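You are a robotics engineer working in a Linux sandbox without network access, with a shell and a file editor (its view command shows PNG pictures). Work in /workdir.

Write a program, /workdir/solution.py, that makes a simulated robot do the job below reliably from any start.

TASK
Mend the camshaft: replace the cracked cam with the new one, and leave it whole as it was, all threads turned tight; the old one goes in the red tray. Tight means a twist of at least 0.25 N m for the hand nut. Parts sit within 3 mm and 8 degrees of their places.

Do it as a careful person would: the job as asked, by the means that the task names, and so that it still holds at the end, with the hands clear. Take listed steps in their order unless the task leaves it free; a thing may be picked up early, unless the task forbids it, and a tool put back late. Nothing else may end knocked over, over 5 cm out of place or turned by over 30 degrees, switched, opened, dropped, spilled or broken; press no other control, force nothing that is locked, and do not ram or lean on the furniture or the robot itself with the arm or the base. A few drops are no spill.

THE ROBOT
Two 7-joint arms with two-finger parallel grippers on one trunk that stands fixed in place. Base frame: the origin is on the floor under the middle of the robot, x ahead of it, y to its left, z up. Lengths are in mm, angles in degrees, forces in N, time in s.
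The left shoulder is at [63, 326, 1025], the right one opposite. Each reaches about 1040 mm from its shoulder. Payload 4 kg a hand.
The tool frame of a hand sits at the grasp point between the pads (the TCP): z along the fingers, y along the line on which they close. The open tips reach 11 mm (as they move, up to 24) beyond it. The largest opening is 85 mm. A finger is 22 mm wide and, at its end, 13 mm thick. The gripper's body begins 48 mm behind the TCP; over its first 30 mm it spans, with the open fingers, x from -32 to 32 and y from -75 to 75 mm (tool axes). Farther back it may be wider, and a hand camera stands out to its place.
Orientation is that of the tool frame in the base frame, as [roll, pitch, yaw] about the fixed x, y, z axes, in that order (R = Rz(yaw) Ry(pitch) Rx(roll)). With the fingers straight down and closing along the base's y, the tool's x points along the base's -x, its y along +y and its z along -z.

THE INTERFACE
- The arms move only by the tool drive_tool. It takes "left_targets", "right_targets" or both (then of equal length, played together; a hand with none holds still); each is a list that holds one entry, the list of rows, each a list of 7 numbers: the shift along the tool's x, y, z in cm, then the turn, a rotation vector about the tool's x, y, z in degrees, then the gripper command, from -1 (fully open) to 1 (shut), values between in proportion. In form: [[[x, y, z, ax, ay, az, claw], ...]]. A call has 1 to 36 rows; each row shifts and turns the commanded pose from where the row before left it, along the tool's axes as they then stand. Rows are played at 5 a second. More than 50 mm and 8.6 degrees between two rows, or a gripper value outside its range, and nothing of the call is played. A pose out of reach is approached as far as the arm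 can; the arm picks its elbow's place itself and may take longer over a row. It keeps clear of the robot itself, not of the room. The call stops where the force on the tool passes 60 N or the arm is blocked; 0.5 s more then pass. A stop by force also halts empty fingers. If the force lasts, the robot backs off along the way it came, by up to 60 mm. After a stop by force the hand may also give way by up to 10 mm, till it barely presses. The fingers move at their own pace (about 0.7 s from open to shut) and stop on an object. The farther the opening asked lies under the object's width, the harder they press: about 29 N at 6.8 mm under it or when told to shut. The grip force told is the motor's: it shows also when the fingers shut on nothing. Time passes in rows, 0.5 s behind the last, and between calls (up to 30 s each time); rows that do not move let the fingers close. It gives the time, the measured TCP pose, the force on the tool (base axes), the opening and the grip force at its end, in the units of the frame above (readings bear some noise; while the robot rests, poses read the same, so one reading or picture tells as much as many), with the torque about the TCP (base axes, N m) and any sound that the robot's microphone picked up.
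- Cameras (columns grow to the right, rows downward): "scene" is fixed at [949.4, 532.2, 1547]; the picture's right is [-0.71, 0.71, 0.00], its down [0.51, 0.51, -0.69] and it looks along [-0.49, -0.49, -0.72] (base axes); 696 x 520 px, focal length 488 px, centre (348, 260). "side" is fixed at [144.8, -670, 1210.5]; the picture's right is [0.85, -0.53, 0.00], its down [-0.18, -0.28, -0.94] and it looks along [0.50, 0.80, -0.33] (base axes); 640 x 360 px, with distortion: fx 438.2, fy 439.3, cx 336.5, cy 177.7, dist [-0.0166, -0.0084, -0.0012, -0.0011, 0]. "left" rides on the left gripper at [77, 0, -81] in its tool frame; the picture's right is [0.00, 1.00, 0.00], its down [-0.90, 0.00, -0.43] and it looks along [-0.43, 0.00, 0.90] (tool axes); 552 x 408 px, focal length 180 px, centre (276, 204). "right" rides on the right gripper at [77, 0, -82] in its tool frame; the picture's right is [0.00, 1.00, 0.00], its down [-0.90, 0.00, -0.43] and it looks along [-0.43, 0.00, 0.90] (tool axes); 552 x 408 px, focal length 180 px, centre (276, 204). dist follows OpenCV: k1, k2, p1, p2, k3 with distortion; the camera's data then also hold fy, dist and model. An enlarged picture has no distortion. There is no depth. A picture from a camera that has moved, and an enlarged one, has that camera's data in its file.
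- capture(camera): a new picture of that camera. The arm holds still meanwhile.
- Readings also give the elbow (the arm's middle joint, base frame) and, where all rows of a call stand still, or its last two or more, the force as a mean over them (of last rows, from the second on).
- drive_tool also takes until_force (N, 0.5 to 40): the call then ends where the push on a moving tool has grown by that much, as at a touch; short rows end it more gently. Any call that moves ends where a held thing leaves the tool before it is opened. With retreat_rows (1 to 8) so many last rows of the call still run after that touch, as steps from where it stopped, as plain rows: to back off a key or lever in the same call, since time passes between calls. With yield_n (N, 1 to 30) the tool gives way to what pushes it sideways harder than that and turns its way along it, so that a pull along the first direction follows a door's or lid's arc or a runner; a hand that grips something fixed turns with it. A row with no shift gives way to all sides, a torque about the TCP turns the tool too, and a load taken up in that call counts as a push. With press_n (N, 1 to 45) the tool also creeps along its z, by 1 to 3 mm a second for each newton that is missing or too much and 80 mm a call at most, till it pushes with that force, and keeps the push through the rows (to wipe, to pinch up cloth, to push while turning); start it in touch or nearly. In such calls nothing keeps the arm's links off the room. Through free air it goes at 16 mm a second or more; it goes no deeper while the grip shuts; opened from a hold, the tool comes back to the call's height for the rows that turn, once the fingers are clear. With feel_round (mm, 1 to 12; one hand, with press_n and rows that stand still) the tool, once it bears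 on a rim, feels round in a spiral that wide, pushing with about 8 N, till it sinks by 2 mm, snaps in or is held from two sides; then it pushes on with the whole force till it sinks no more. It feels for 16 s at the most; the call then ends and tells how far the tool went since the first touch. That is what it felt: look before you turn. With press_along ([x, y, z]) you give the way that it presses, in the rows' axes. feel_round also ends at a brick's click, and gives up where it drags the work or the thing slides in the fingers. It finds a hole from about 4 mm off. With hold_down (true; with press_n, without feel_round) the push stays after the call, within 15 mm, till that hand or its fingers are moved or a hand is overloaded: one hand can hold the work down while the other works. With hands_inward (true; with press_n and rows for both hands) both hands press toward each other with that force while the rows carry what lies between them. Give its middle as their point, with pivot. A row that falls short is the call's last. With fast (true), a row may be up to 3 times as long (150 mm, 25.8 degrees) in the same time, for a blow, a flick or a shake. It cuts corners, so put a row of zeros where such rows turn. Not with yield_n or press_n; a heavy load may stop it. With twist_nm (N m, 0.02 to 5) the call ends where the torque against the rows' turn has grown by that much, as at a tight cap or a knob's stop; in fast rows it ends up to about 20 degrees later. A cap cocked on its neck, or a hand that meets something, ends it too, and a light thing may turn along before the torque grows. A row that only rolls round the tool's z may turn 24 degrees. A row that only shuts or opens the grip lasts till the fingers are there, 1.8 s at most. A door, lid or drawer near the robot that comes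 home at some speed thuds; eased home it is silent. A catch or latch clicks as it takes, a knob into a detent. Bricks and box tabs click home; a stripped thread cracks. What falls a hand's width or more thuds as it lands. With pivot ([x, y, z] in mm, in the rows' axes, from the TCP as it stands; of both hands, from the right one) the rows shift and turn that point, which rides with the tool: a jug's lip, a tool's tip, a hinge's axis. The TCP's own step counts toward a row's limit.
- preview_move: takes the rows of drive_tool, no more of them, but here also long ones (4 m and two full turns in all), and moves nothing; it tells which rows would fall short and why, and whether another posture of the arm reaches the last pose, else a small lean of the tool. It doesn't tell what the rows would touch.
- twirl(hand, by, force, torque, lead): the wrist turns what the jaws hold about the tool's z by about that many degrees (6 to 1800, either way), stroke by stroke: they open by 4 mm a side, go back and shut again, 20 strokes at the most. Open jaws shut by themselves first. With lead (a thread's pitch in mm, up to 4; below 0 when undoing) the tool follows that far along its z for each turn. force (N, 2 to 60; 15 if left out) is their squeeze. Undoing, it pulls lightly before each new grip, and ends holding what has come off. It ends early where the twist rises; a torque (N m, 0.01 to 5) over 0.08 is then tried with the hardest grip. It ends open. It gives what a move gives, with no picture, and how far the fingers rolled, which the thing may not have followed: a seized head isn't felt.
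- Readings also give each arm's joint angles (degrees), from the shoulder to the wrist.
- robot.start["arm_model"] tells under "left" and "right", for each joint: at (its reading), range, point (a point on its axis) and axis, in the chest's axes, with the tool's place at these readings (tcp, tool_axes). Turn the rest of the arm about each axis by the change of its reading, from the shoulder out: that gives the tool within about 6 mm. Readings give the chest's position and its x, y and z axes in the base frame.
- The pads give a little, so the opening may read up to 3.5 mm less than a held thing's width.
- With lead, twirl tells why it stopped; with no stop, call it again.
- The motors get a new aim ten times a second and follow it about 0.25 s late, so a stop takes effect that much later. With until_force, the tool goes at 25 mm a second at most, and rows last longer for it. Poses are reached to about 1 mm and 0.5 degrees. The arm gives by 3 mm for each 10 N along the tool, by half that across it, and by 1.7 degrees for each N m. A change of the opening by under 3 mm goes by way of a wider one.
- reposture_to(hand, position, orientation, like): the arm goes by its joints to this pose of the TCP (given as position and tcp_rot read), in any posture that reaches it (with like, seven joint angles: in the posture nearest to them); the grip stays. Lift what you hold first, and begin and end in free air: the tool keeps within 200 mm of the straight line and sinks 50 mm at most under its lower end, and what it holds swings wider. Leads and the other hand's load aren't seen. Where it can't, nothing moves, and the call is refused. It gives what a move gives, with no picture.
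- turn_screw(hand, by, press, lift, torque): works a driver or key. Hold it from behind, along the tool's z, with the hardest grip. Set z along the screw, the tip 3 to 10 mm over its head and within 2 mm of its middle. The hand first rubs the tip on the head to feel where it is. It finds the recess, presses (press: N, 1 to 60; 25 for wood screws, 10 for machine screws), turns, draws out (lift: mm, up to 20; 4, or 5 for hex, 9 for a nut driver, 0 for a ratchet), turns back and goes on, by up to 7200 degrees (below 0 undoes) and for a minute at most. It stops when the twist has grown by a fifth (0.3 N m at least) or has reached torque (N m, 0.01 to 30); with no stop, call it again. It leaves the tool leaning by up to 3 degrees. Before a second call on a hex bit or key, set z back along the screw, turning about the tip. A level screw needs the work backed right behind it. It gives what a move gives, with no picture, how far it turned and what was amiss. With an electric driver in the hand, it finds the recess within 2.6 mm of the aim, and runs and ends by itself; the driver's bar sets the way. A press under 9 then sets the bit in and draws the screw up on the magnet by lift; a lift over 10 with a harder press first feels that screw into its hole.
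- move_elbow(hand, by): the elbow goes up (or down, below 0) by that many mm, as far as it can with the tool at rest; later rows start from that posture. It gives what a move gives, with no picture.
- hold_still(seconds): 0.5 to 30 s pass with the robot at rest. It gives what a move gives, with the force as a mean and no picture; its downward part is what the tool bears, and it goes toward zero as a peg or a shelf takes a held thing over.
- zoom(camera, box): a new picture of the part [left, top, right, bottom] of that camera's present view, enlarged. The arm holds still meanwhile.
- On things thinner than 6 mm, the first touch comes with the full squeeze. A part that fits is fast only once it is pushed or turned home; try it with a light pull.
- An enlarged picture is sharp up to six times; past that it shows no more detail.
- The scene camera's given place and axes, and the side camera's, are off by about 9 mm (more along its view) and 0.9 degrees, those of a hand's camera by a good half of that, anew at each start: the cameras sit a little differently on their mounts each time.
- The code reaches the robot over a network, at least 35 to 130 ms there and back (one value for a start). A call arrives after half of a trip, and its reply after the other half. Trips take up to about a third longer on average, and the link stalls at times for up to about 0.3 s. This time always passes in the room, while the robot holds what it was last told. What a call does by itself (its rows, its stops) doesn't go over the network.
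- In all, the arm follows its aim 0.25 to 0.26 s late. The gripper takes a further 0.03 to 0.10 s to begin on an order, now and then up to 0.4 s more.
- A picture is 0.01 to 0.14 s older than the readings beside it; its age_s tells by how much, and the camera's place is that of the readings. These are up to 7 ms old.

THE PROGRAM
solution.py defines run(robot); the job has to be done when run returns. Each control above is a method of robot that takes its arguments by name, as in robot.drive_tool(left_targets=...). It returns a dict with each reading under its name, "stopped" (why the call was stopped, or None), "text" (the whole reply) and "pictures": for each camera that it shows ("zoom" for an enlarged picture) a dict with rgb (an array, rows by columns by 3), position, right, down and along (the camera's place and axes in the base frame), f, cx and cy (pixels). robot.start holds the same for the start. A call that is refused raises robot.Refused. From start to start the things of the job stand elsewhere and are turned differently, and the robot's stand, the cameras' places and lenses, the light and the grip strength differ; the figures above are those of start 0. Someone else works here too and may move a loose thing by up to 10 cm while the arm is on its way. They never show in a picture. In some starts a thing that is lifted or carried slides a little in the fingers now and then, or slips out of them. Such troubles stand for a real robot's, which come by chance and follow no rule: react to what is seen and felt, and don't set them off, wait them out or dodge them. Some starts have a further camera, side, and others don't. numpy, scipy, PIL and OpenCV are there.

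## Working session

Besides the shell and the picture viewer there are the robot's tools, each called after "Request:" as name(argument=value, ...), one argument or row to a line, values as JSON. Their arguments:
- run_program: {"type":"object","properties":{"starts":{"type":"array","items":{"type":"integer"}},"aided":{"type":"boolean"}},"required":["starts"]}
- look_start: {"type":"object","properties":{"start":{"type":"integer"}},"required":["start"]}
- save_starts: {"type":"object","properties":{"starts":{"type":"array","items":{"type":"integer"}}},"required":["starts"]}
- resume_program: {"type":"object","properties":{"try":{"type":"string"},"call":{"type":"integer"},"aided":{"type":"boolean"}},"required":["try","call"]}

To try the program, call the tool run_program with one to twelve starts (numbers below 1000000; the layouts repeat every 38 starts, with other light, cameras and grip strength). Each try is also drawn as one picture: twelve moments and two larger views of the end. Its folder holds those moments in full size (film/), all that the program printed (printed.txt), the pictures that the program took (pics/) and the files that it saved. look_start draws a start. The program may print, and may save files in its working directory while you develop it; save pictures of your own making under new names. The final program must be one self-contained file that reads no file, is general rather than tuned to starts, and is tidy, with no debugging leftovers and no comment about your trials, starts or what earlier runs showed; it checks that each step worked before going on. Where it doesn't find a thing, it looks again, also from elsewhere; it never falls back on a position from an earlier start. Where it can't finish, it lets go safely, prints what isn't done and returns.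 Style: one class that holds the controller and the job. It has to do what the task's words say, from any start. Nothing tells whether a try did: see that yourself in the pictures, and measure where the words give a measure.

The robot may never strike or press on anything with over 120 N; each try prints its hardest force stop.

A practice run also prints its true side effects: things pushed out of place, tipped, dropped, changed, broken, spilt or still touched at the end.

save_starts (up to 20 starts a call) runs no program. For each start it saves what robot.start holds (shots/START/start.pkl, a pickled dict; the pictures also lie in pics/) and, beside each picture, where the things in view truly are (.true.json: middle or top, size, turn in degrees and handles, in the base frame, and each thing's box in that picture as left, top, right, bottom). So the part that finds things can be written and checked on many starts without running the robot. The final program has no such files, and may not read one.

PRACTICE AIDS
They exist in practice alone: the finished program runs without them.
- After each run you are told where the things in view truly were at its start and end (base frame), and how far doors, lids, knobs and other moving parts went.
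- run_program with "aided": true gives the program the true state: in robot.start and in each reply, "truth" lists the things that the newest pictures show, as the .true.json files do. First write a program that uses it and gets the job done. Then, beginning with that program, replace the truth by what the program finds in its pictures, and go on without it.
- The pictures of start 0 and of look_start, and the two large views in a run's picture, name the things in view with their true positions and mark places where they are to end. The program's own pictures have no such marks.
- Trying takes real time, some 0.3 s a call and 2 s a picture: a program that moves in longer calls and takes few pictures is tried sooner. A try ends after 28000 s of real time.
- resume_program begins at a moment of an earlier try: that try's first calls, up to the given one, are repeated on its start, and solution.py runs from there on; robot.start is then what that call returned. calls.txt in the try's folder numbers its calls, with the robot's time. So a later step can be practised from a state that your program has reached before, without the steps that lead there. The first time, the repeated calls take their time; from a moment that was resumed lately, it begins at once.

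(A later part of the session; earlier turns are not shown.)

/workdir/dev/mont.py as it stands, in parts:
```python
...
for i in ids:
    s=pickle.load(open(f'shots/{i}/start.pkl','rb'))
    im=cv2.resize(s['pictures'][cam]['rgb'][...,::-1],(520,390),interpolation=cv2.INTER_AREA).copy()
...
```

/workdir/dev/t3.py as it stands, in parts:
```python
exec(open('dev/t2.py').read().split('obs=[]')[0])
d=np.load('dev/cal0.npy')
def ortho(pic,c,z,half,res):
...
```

View /workdir/dev/m.png

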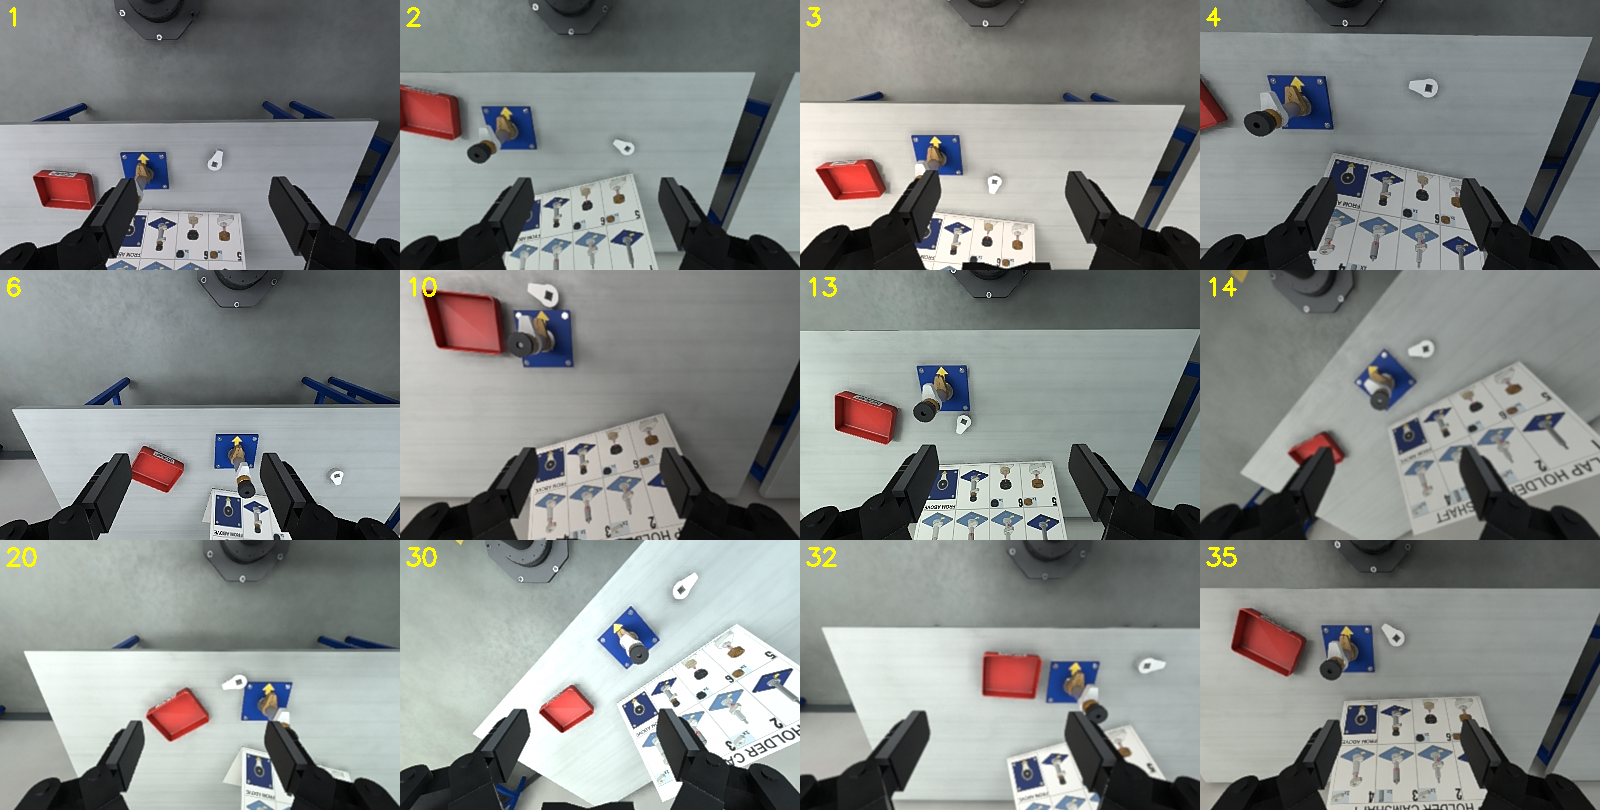

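```bash
cd /workdir; cat > dev/t5.py <<'E'
import pickle,numpy as np,cv2
L=pickle.load(open('runs/005_start0/log.pkl','rb'))+pickle.load(open('runs/006_start0/log.pkl','rb'))
ims=[]
for i in (8,10,11,12,13,16,22,37):
    pic=L[i]['pic']; S=np.array([585,50,0.]); r=pic['right']
    res=.125; a=np.arange(-12,12,res) if i>16 else np.arange(-24,4,res); z=np.arange(925,835,-res); A,Z=np.meshgrid(a,z)
    d=S+(A+3)[...,None]*r+Z[...,None]*[0,0,1]-pic['position']
    u=pic['f']*(d@pic['right'])/(d@pic['along'])+pic['cx']; v=pic['f']*(d@pic['down'])/(d@pic['along'])+pic['cy']
    im=cv2.remap(pic['rgb'][...,::-1],u.astype(np.float32),v.astype(np.float32),cv2.INTER_CUBIC)
    im=(255*(im/255.)**.7).astype(np.uint8)
    for k in range(840,925,5):
        j=int((925-k)/res); im[j,::4]=(0,0,255); cv2.putText(im,str(k),(0,j),0,.35,(255,0,0))
    ims.append(im)
cv2.imwrite('dev/m.png',np.hstack(ims))
E
python3 dev/t5.py
```

```text
(no output)
```

View /workdir/dev/m.png

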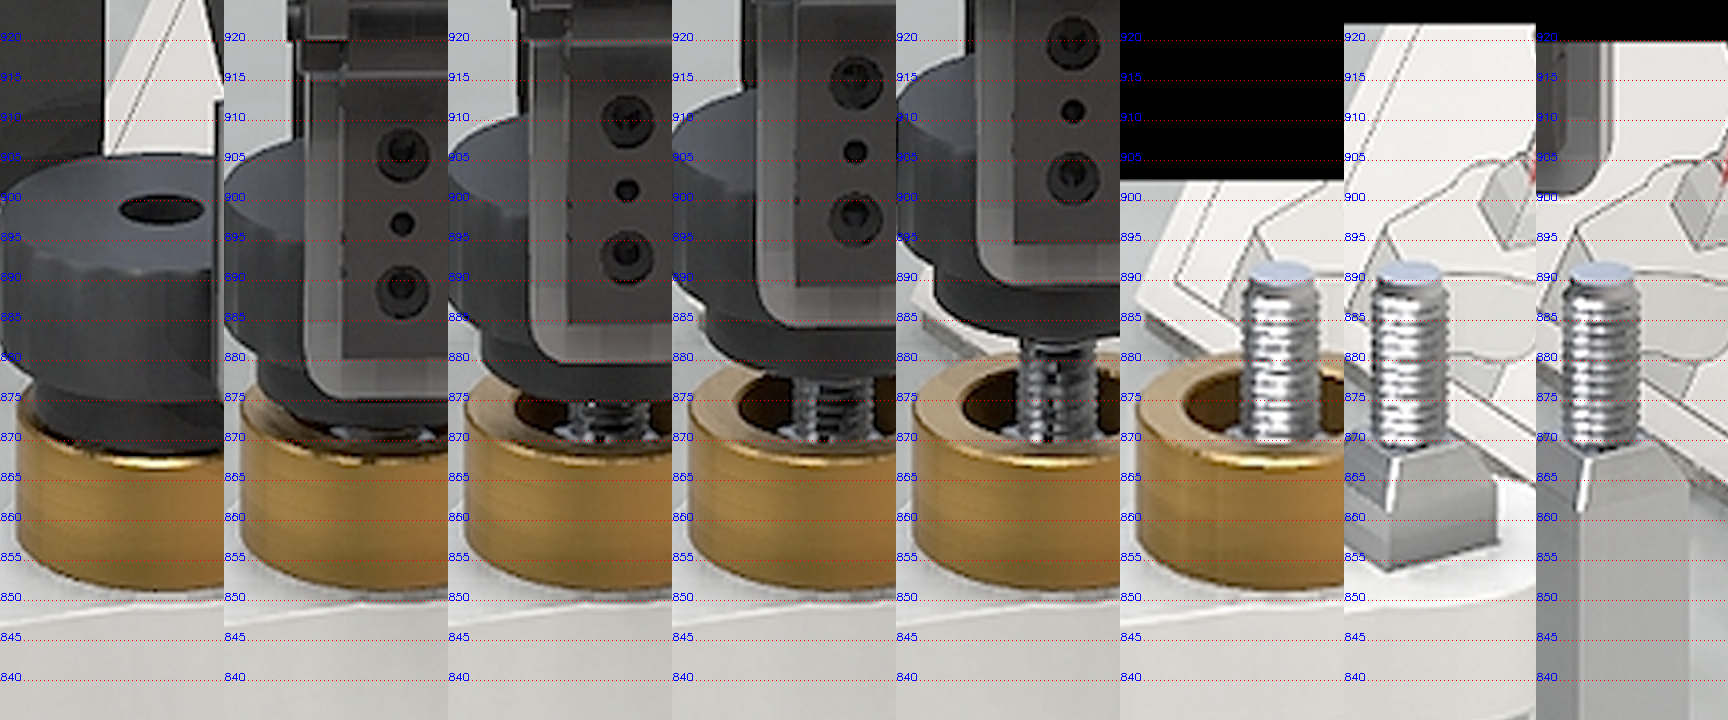

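```bash
cd /workdir; mkdir -p src; cat > src/a_head.py <<'E'
"""Mend the upright camshaft: swap the cracked cam for the new one and rebuild the stack.

Lengths are in mm and angles in degrees. A pose is a pair (position, rotation matrix).
A part's frame lies at the middle of its lower face, z along its bore, x toward a cam's nose.
"""
import itertools

import cv2
import numpy as np
from scipy import ndimage
from scipy.optimize import least_squares
from scipy.spatial.transform import Rotation

UP = np.array([0.0, 0.0, 1.0])
HANDS = ('left', 'right')

# The fixture, with heights above the table.
PLATE_HALF, PLATE_TOP = 65.0, 8.0
BOLTS = np.array([[53.0, 53.0, 11.0], [-53.0, 53.0, 11.0], [-53.0, -53.0, 11.0], [53.0, -53.0, 11.0]])
SQUARE_TOP, STUD_TOP, PITCH = 128.0, 154.0, 1.5
TRAY_HALF, TRAY_RIM, TRAY_FLOOR = np.array([75.0, 60.0]), 35.0, 4.0


def turn(axis, angle):
    """Rotation matrix about a unit axis."""
    return cv2.Rodrigues(np.asarray(axis, float) * np.radians(angle))[0]


def rotvec(matrix):
    return Rotation.from_matrix(matrix).as_rotvec(degrees=True)


def wrap(angle, period=360.0):
    return (angle + period / 2) % period - period / 2


def bearing(vector):
    return float(np.degrees(np.arctan2(vector[1], vector[0])))


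def heading(angle):
    return np.array([np.cos(np.radians(angle)), np.sin(np.radians(angle)), 0.0])


def attitude(azimuth, tilt):
    """Tool axes with the fingers leaning from straight down toward the azimuth, camera uppermost."""
    return turn(UP, azimuth) @ turn([0, 1, 0], -tilt) @ np.diag([1.0, -1.0, -1.0])


def compose(a, b):
    return a[0] + a[1] @ b[0], a[1] @ b[1]


def invert(a):
    return -a[1].T @ a[0], a[1].T


def raised(pose, by):
    return pose[0] + by * UP, pose[1]


def circle(radius, start=0.0, stop=360.0):
    angles = np.radians(np.linspace(start, stop, 73))
    return radius * np.column_stack([np.cos(angles), np.sin(angles)])


def contour(corners, spacing):
    """Evenly spaced points and tangents along an anticlockwise closed polygon."""
    corners = np.vstack([corners, corners[:1]])
    run = np.r_[0, np.cumsum(np.linalg.norm(np.diff(corners, axis=0), axis=1))]
    along = np.arange(spacing / 2, run[-1], spacing)
    points, ahead = (np.column_stack([np.interp(s, run, corners[:, 0]), np.interp(s, run, corners[:, 1]), 0 * s])
                     for s in (along, along + 0.01))
    return points, (ahead - points) / np.linalg.norm(ahead - points, axis=1, keepdims=True)


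CAM_OUTLINE = np.vstack([circle(20.9, 50, 310), [[42.8, -8.6], [44.6, -7.4], [45.3, -5.5],
                                                 [45.3, 5.5], [44.6, 7.4], [42.8, 8.6]]])
CAM_BORE = 8.5 * np.array([[1.0, 1.0], [-1.0, 1.0], [-1.0, -1.0], [1.0, -1.0]])

# width: between the pads; grip: height of the finger tips above the part's foot; skirt: where its flank begins.
CAM = dict(outline=CAM_OUTLINE, bore=CAM_BORE, height=16.0, width=42.0, grip=3.0, skirt=0.0, keyed=True)
SPACER = dict(outline=circle(14.9), bore=circle(12.2), height=60.0, width=30.0, grip=40.0, skirt=0.0, keyed=False)
BUSH = dict(outline=circle(17.9), bore=circle(12.2), height=16.0, width=36.0, grip=3.0, skirt=0.0, keyed=False)
NUT = dict(outline=circle(20.4), bore=circle(5.25), height=24.0, width=42.0, grip=8.0, skirt=7.0, keyed=False)


class Setback(Exception):
    """A step did not turn out as it should have."""


class CamshaftRepair:
E
cat > src/b_vision.py <<'E'
    # ------------------------------------------------------------------ pictures

    def view_of(self, picture, camera):
        """A picture with its camera's pose, corrected by that camera's calibration."""
        axes = Rotation.from_matrix(np.column_stack([picture[k] for k in ('right', 'down', 'along')])).as_matrix()
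        view = dict(camera=camera, rgb=picture['rgb'], f=picture['f'], told=(np.array(picture['position']), axes),
                    centre=np.array([picture['cx'], picture['cy']]) - 0.5)
        return self.mounted(view, self.mount.get(camera, np.zeros(6)))

    @staticmethod
    def mounted(view, error):
        eye, axes = compose(view['told'], (error[:3], Rotation.from_rotvec(error[3:], degrees=True).as_matrix()))
        return dict(view, eye=eye, axes=axes)

    @staticmethod
    def project(view, points):
        local = (points - view['eye']) @ view['axes']
        return view['f'] * local[..., :2] / np.maximum(local[..., 2:], 1e-3) + view['centre']

    @staticmethod
    def on_plane(view, pixel, z):
        ray = view['axes'] @ np.r_[(np.asarray(pixel) - view['centre']) / view['f'], 1.0]
        return view['eye'] + ray * (z - view['eye'][2]) / ray[2]

    @staticmethod
    def sample(image, pixels):
        flat = np.clip(pixels, -1e4, 1e4).reshape(-1, pixels.shape[-2], 2).astype(np.float32)
        values = np.concatenate([cv2.remap(image, flat[i:i + 30000], None, cv2.INTER_LINEAR)
                                 for i in range(0, len(flat), 30000)])
        return values.reshape(pixels.shape[:-1] + image.shape[2:])

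    @staticmethod
    def grid(middle, half, cell, z):
        steps = np.arange(-half, half + cell / 2, cell)
        x, y = np.meshgrid(middle[0] + steps, middle[1] + steps)
        return np.stack([x, y, np.full_like(x, z)], -1)

    @staticmethod
    def tinted(view, colour):
        """Mask of the pixels of a strong colour."""
        r, g, b = np.moveaxis(cv2.GaussianBlur(view['rgb'].astype(np.float32), (0, 0), 0.7), -1, 0)
        if colour == 'blue':
            return (b > 1.45 * r + 6) & (b > 1.25 * g)
        if colour == 'red':
            return (r > 1.7 * g + 8) & (r > 1.6 * b + 8) & (g < 1.45 * b + 6)
        return (np.minimum(r, g) > 1.45 * b + 15) & (g > 0.8 * r)

    @staticmethod
    def slopes(rgb, sigma):
        """Gradients of the log brightness per colour, and the level of their noise."""
        image = cv2.GaussianBlur(np.log(rgb.astype(np.float32) + 25), (0, 0), sigma)
        gx, gy = (cv2.Sobel(image, cv2.CV_32F, *d) / 8 for d in ((1, 0), (0, 1)))
        floor = np.percentile(np.sqrt((gx ** 2 + gy ** 2).sum(-1))[::3, ::3], 35)
        return gx, gy, max(float(floor), 0.002 / sigma)

    def directions(self, rgb, sigma):
        """Edge direction as a doubled-angle vector whose length saturates with the contrast."""
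        gx, gy, noise = self.slopes(rgb, sigma)
        xx, yy, xy = (gx * gx).sum(-1), (gy * gy).sum(-1), (gx * gy).sum(-1)
        return np.dstack([xx - yy, 2 * xy]) / (xx + yy + (4 * noise) ** 2)[..., None]

    # ------------------------------------------------------------------ fitting a part to a picture

    @staticmethod
    def edges(part, pose, eye, spacing=1.5):
        """Points and tangents, in the part's frame, of the edges that face the eye."""
        eye = pose[1].T @ (eye - pose[0])
        top = part['height'] * UP
        rim, rim_way = contour(part['outline'], spacing)
        bore, bore_way = contour(part['bore'], spacing)
        foot = rim + part['skirt'] * UP
        sight = eye - foot
        flank = (np.cross(rim_way, UP) * sight).sum(1) > 0.12 * np.linalg.norm(sight, axis=1)
        through = (bore + (eye - bore) * top[2] / max(eye[2], top[2] + 1))[:, :2]
        inside = np.abs(through).max(1) if part['keyed'] else np.linalg.norm(through, axis=1)
        lit = (inside < part['bore'].max() - 0.8) & (part['skirt'] == 0)
        return (np.vstack([rim + top, bore + top, foot[flank], bore[lit]]),
                np.vstack([rim_way, bore_way, rim_way[flank], bore_way[lit]]))

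    def outline_in(self, view, points, tangents):
        pixels = self.project(view, points)
        way = self.project(view, points + 0.1 * tangents) - pixels
        way /= np.linalg.norm(way, axis=-1, keepdims=True) + 1e-9
        return pixels, np.stack([way[..., 1], -way[..., 0]], -1)

    def refine(self, view, slopes, part, pose, freedom):
        """Pull a pose onto the nearest edges. freedom: columns of allowed shifts and turns, scaled by their spread."""
        gx, gy, noise = slopes
        scale = view['f'] / np.linalg.norm(pose[0] - view['eye'])
        start, state, quality = pose, np.zeros(freedom.shape[1]), 0.0
        pivot = start[0] + start[1] @ (part['height'] / 2 * UP)

        def posed(values):
            step = freedom @ values
            rotation = cv2.Rodrigues(np.radians(step[3:]))[0]
            return pivot + rotation @ (start[0] - pivot) + step[:3], rotation @ start[1]

        for reach in (2.5, 2.0, 1.5, 1.2, 1.2, 1.2):
            pose = posed(state)
            points, tangents = self.edges(part, pose, view['eye'])
            pixels, normals = self.outline_in(view, points @ pose[1].T + pose[0], tangents @ pose[1].T)
            span = max(reach * scale, 3.0)
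            offsets = np.linspace(-span, span, 41)
            probes = pixels[:, None] + offsets[None, :, None] * normals[:, None]
            across = np.linalg.norm(self.sample(gx, probes) * normals[:, None, :1] +
                                    self.sample(gy, probes) * normals[:, None, 1:], axis=-1)
            best = np.argmax(across * np.exp(-0.7 * (offsets / span) ** 2), axis=1)
            strength = across[np.arange(len(best)), best]
            contrast = strength ** 2 / (strength ** 2 + (3 * noise) ** 2 + np.median(across, axis=1) ** 2)
            miss, tolerance = offsets[best], max(0.3 * scale, 0.8)
            quality = float(np.mean(contrast * np.exp(-0.5 * (miss / tolerance) ** 2)))
            nudged = [posed(state + 1e-3 * e) for e in np.eye(len(state))]
            jacobian = np.column_stack([((self.project(view, points @ r.T + p) - pixels) * normals).sum(1) / 1e-3
                                        for p, r in nudged])
            step = np.zeros(len(state))
            for width in (span / 2, span / 3, span / 4):
                weight = contrast / (1 + ((miss - jacobian @ step) / width) ** 2) ** 2 / (3 * tolerance) ** 2
                step = np.linalg.solve(jacobian.T @ (weight[:, None] * jacobian) + np.eye(len(state)),
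                                       jacobian.T @ (weight * miss) - state)
            state = state + step
        return posed(state), quality

    def fit(self, view, part, guess, seeds, freedom):
        """Best pose of the part, and its quality from 0 to 1, starting from the guess and the likeliest seeds."""
        scale = view['f'] / np.linalg.norm(guess[0] - view['eye'])
        field = self.directions(view['rgb'], max(0.7 * scale, 1.0))
        points, tangents = self.edges(part, guess, view['eye'], 3.0)
        places, rotations = seeds
        pixels, normals = self.outline_in(view, places[:, None] + points @ rotations.transpose(0, 2, 1),
                                          tangents @ rotations.transpose(0, 2, 1))
        seen = self.sample(field, pixels)
        score = (seen[..., 0] * (normals[..., 0] ** 2 - normals[..., 1] ** 2) +
                 seen[..., 1] * 2 * normals[..., 0] * normals[..., 1]).mean(1)
        starts = [guess]
        for _ in range(5):
            k = int(np.argmax(score))
            starts.append((places[k], rotations[k]))
            score[np.linalg.norm(pixels - pixels[k], axis=-1).max(1) < 2.5 * scale] = -1
        slopes = self.slopes(view['rgb'], max(0.15 * scale, 0.8))
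        return max((self.refine(view, slopes, part, start, freedom) for start in starts), key=lambda found: found[1])

    def fit_resting(self, view, part, guess, spread, swing):
        """Fit a part that lies flat within a spread (mm) and a swing (degrees) of the guess."""
        shifts = self.grid((0, 0), spread, 2.0, 0.0).reshape(-1, 3)
        spins = np.arange(-swing, swing + 1, 6.0) if part['keyed'] else [0.0]
        seeds = (np.tile(guess[0] + shifts, (len(spins), 1)),
                 np.repeat([turn(UP, a) @ guess[1] for a in spins], len(shifts), axis=0))
        return self.fit(view, part, guess, seeds, np.diag([5, 5, 0.5, 0.3, 0.3, 8.0 * part['keyed']]))

    def fit_held(self, view, part, guess, tool):
        """Fit a part that may have slid or swivelled between the pads."""
        pinch = guess[0] + guess[1] @ ((part['grip'] + 7) * UP)
        closing = tool[1][:, 1]
        places, rotations = [], []
        for pitch, spin in itertools.product(np.arange(-24, 25, 6), (-8, 0, 8) if part['keyed'] else (0,)):
            rotation = turn(closing, pitch) @ turn(guess[1][:, 2], spin)
            for ahead, down in itertools.product(np.arange(-12, 13, 2), np.arange(-4, 13, 4)):
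                places.append(pinch + rotation @ (guess[0] - pinch) + ahead * np.cross(closing, UP) - down * UP)
                rotations.append(rotation @ guess[1])
        freedom = np.zeros((6, 6))
        freedom[:3, :3] = tool[1] * [4.0, 1.0, 4.0]
        freedom[3:, 3:] = np.column_stack([6 * closing, 0.7 * np.cross(closing, guess[1][:, 2]),
                                           6.0 * part['keyed'] * guess[1][:, 2]])
        return self.fit(view, part, guess, (np.array(places), np.array(rotations)), freedom)

    # ------------------------------------------------------------------ finding the fixture and the tray

    def spot_plate(self, views):
        """Rough middle of the blue plate on the table: the place and height on which the views agree."""
        masks = [self.tinted(view, 'blue').astype(np.float32) for view in views]
        radius = np.linalg.norm(self.grid((0, 0), 128, 8.0, 0.0), axis=-1)
        inner, outer = (radius < 68) & (radius > 30), (radius > 90) & (radius < 128)
        kernel = (inner / inner.sum() - 2 * outer / outer.sum()).astype(np.float32)
        best = (0.0, None)
        for z in np.arange(600.0, 950.0, 10.0):
            cells = self.grid((500, 0), 800, 8.0, z)
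            score = sum(np.maximum(cv2.filter2D(self.sample(mask, self.project(view, cells)), -1, kernel), 0)
                        for view, mask in zip(views, masks))
            if score.max() > best[0]:
                best = (score.max(), cells.reshape(-1, 3)[score.argmax()] - PLATE_TOP * UP)
        return best[1] if best[0] > 0.75 else None

    def bolts_in(self, view):
        """Pixels of the bolt heads: round gaps of the right size in the blue."""
        blue = self.tinted(view, 'blue')
        blue = ndimage.binary_closing(blue, iterations=1)
        labels, count = ndimage.label(ndimage.binary_fill_holes(blue) & ~blue)
        found = []
        for k, box in enumerate(ndimage.find_objects(labels), 1):
            rows, columns = np.nonzero(ndimage.binary_fill_holes(labels[box] == k))
            pixel = np.array([columns.mean() + box[1].start, rows.mean() + box[0].start])
            here, right, below = (self.on_plane(view, pixel + d, self.table + BOLTS[0, 2]) for d in ((0, 0), (1, 0), (0, 1)))
            spots = np.outer(columns, right - here) + np.outer(rows, below - here)
            radii = 2 * np.sqrt(np.linalg.eigvalsh(np.cov(spots[:, :2].T))) if len(rows) > 20 else np.zeros(2)
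            if radii[0] > 5.0 and radii[1] < 8.5 and radii[1] < 1.3 * radii[0]:
                found.append(pixel)
        return found
E
cat > dev/t6.py <<'E'
import pickle,sys,time,json,glob
exec(open('src/a_head.py').read()+open('src/b_vision.py').read())
np.set_printoptions(precision=2,suppress=True,linewidth=150)
x=CamshaftRepair(); x.mount={}
for i in range(38):
    s=pickle.load(open(f'shots/{i}/start.pkl','rb'))
    nut=[t for f in glob.glob(f'shots/{i}/pics/*.true.json') for t in json.load(open(f))['things'] if t['name']=='hand nut'][0]['centre']
    t=time.time(); p=x.spot_plate([x.view_of(s['pictures'][c],c) for c in('scene','left','right')])
    print(i,None if p is None else p-[nut[0],nut[1],740],round(time.time()-t,1),end=' | ')
print()
x.mount={'left':np.load('dev/cal0.npy')[:6]*[1,1,0,1,1,1]}
L=pickle.load(open('runs/005_start0/log.pkl','rb'))+pickle.load(open('runs/006_start0/log.pkl','rb'))+pickle.load(open('runs/007_start0/log.pkl','rb'))
S=np.array([583.85,50.7,0]); N=turn(UP,180); ims=[]
def draw(view,part,pose,txt):
    im=view['rgb'][...,::-1].copy(); P,_=x.edges(part,pose,view['eye'])
    for u in x.project(view,P@pose[1].T+pose[0]): cv2.circle(im,tuple((u*16).round().astype(int)),20,(0,255,0),-1,cv2.LINE_AA,4)
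    cv2.putText(im,txt,(5,20),0,.6,(0,0,255),2); ims.append(cv2.resize(im,(414,306),interpolation=cv2.INTER_AREA))
for i,part,z,held in [(9,NUT,878,1),(14,NUT,None,1),(15,NUT,None,1),(17,NUT,(470,171),0),(18,BUSH,862,0),(21,BUSH,901,1),(23,BUSH,(544,199),0),(24,CAM,846,0),(25,CAM,846,1),(26,CAM,900,1),(28,CAM,(483,269),0),(29,SPACER,786,0),(31,SPACER,786,1),(32,SPACER,905,1),(34,SPACER,(560,288),0),(44,CAM,903,1)]:
    e=L[i]; v=x.view_of(e['pic'],e['cam']); t=time.time()
    g=(e['pose'][0]-33.5*UP,N) if z is None else (np.array([*z,740.]),N) if isinstance(z,tuple) else (S+z*UP,N)
    pose,q=x.fit_held(v,part,g,e['pose']) if held else x.fit_resting(v,part,g,12,18)
    print(i,e['tag'],pose[0],pose[0]-g[0],rotvec(pose[1]@N.T),round(q,2),round(time.time()-t,2)); draw(v,part,pose,f'{i} {q:.2f}')
cv2.imwrite('dev/m.png',np.vstack([np.hstack(ims[k:k+4]) for k in range(0,16,4)]))
E
python3 dev/t6.py
```

```text
0 [ 3. -2. -8.] 0.6 | 1 [-7. -2.  2.] 0.6 | 2 [-3.  4.  2.] 0.6 | 3 [ 1. -4. -8.] 0.6 | 4 [-9.  6. -8.] 0.8 | 5 [ -9. -10.   2.] 0.7 | 6 [ 15.   4. -18.] 0.6 | 7 [ 7.  2. -8.] 0.7 | 8 [-5.  0. -8.] 0.7 | 9 [-7.  2. 12.] 0.6 | 10 [ -1.  12. -18.] 0.6 | 11 [-3. -2. 12.] 0.6 | 12 [-3.  2. -8.] 0.6 | 13 [-11.   4.  12.] 0.6 | 14 [ 3. -9.  2.] 0.6 | 15 [-19.  -8.  12.] 0.6 | 16 [-1.  2.  2.] 0.7 | 17 [ 3.  2. -8.] 0.7 | 18 [-5.  2. -8.] 0.8 | 19 [ 1.  0. -8.] 0.6 | 20 [ 3.  2. -8.] 0.6 | 21 [-5.  4.  2.] 0.6 | 22 [ 3. -8. 12.] 0.6 | 23 [-7.  0. -8.] 0.6 | 24 [-5.  2. 12.] 0.6 | 25 [-5.  4.  2.] 0.6 | 26 [ 3.  6. -8.] 0.6 | 27 [ 1. -2. -8.] 0.6 | 28 [  7.   0. -18.] 0.6 | 29 [ 5. -4. -8.] 0.6 | 30 [-10.   4.  -8.] 0.6 | 31 [-5.  6.  2.] 0.7 | 32 [ -3.   2. -18.] 0.6 | 33 [-11.   0.  12.] 0.6 | 34 [ 1. -4. -8.] 0.6 | 35 [-1.  0. -8.] 0.6 | 36 [1. 0. 2.] 0.6 | 37 [-5.  0. -8.]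 0.7 | 
9 nut [582.18  50.37 876.28] [-1.67 -0.33 -1.72] [-0.01 -0.03  0.  ] 0.8 0.28
14 nut held [585.1   49.41 890.46] [ 0.1   0.01 -1.34] [ 0.06 -0.36 -0.  ] 0.77 0.21
15 nut held [581.49  51.62 925.09] [-3.01  0.22 -1.31] [-0.23  0.78 -0.  ] 0.83 0.26
17 nut parked [468.87 171.14 739.87] [-1.13  0.14 -0.13] [-0.   -0.04  0.  ] 0.57 0.18
18 bush on [583.93  50.92 861.99] [ 0.08  0.22 -0.01] [ 0.   -0.04  0.  ] 0.8 0.17
21 bush held [584.87  50.78 899.71] [ 1.02  0.08 -1.29] [-0.02  0.37 -0.  ] 0.75 0.22
23 bush parked [542.5  199.18 739.98] [-1.5   0.18 -0.02] [-0.   -0.03  0.  ] 0.67 0.16
24 cam on [583.61  50.52 846.16] [-0.24 -0.18  0.16] [0.01 0.03 0.05] 0.71 0.21
25 cam held [583.52  50.78 845.25] [-0.33  0.08 -0.75] [ 0.02  2.4  -0.07] 0.61 0.36
26 cam held [588.42  51.47 900.21] [4.57 0.77 0.21] [ 0.01  0.9  -0.13] 0.69 0.34
28 cam parked [482.44 269.22 740.08] [-0.56  0.22  0.08] [0.02 0.   0.11] 0.81 0.22
29 spacer on [583.99  50.54 786.03] [ 0.14 -0.16  0.03] [-0.02 -0.02  0.  ] 0.58 0.17
31 spacer held [584.02  51.39 786.48] [0.17 0.69 0.48] [-0.29  0.08  0.  ] 0.47 0.21
32 spacer held [584.67  50.34 905.1 ] [ 0.82 -0.36  0.1 ] [-0.03  0.17 -0.  ] 0.6 0.22
34 spacer parked [558.92 288.41 739.85] [-1.08  0.41 -0.15] [0. 0. 0.] 0.57 0.17
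44 cracked held [583.46  49.76 903.03] [-0.39 -0.94  0.03] [ 0.02 -1.15 -0.97] 0.27 0.36
```

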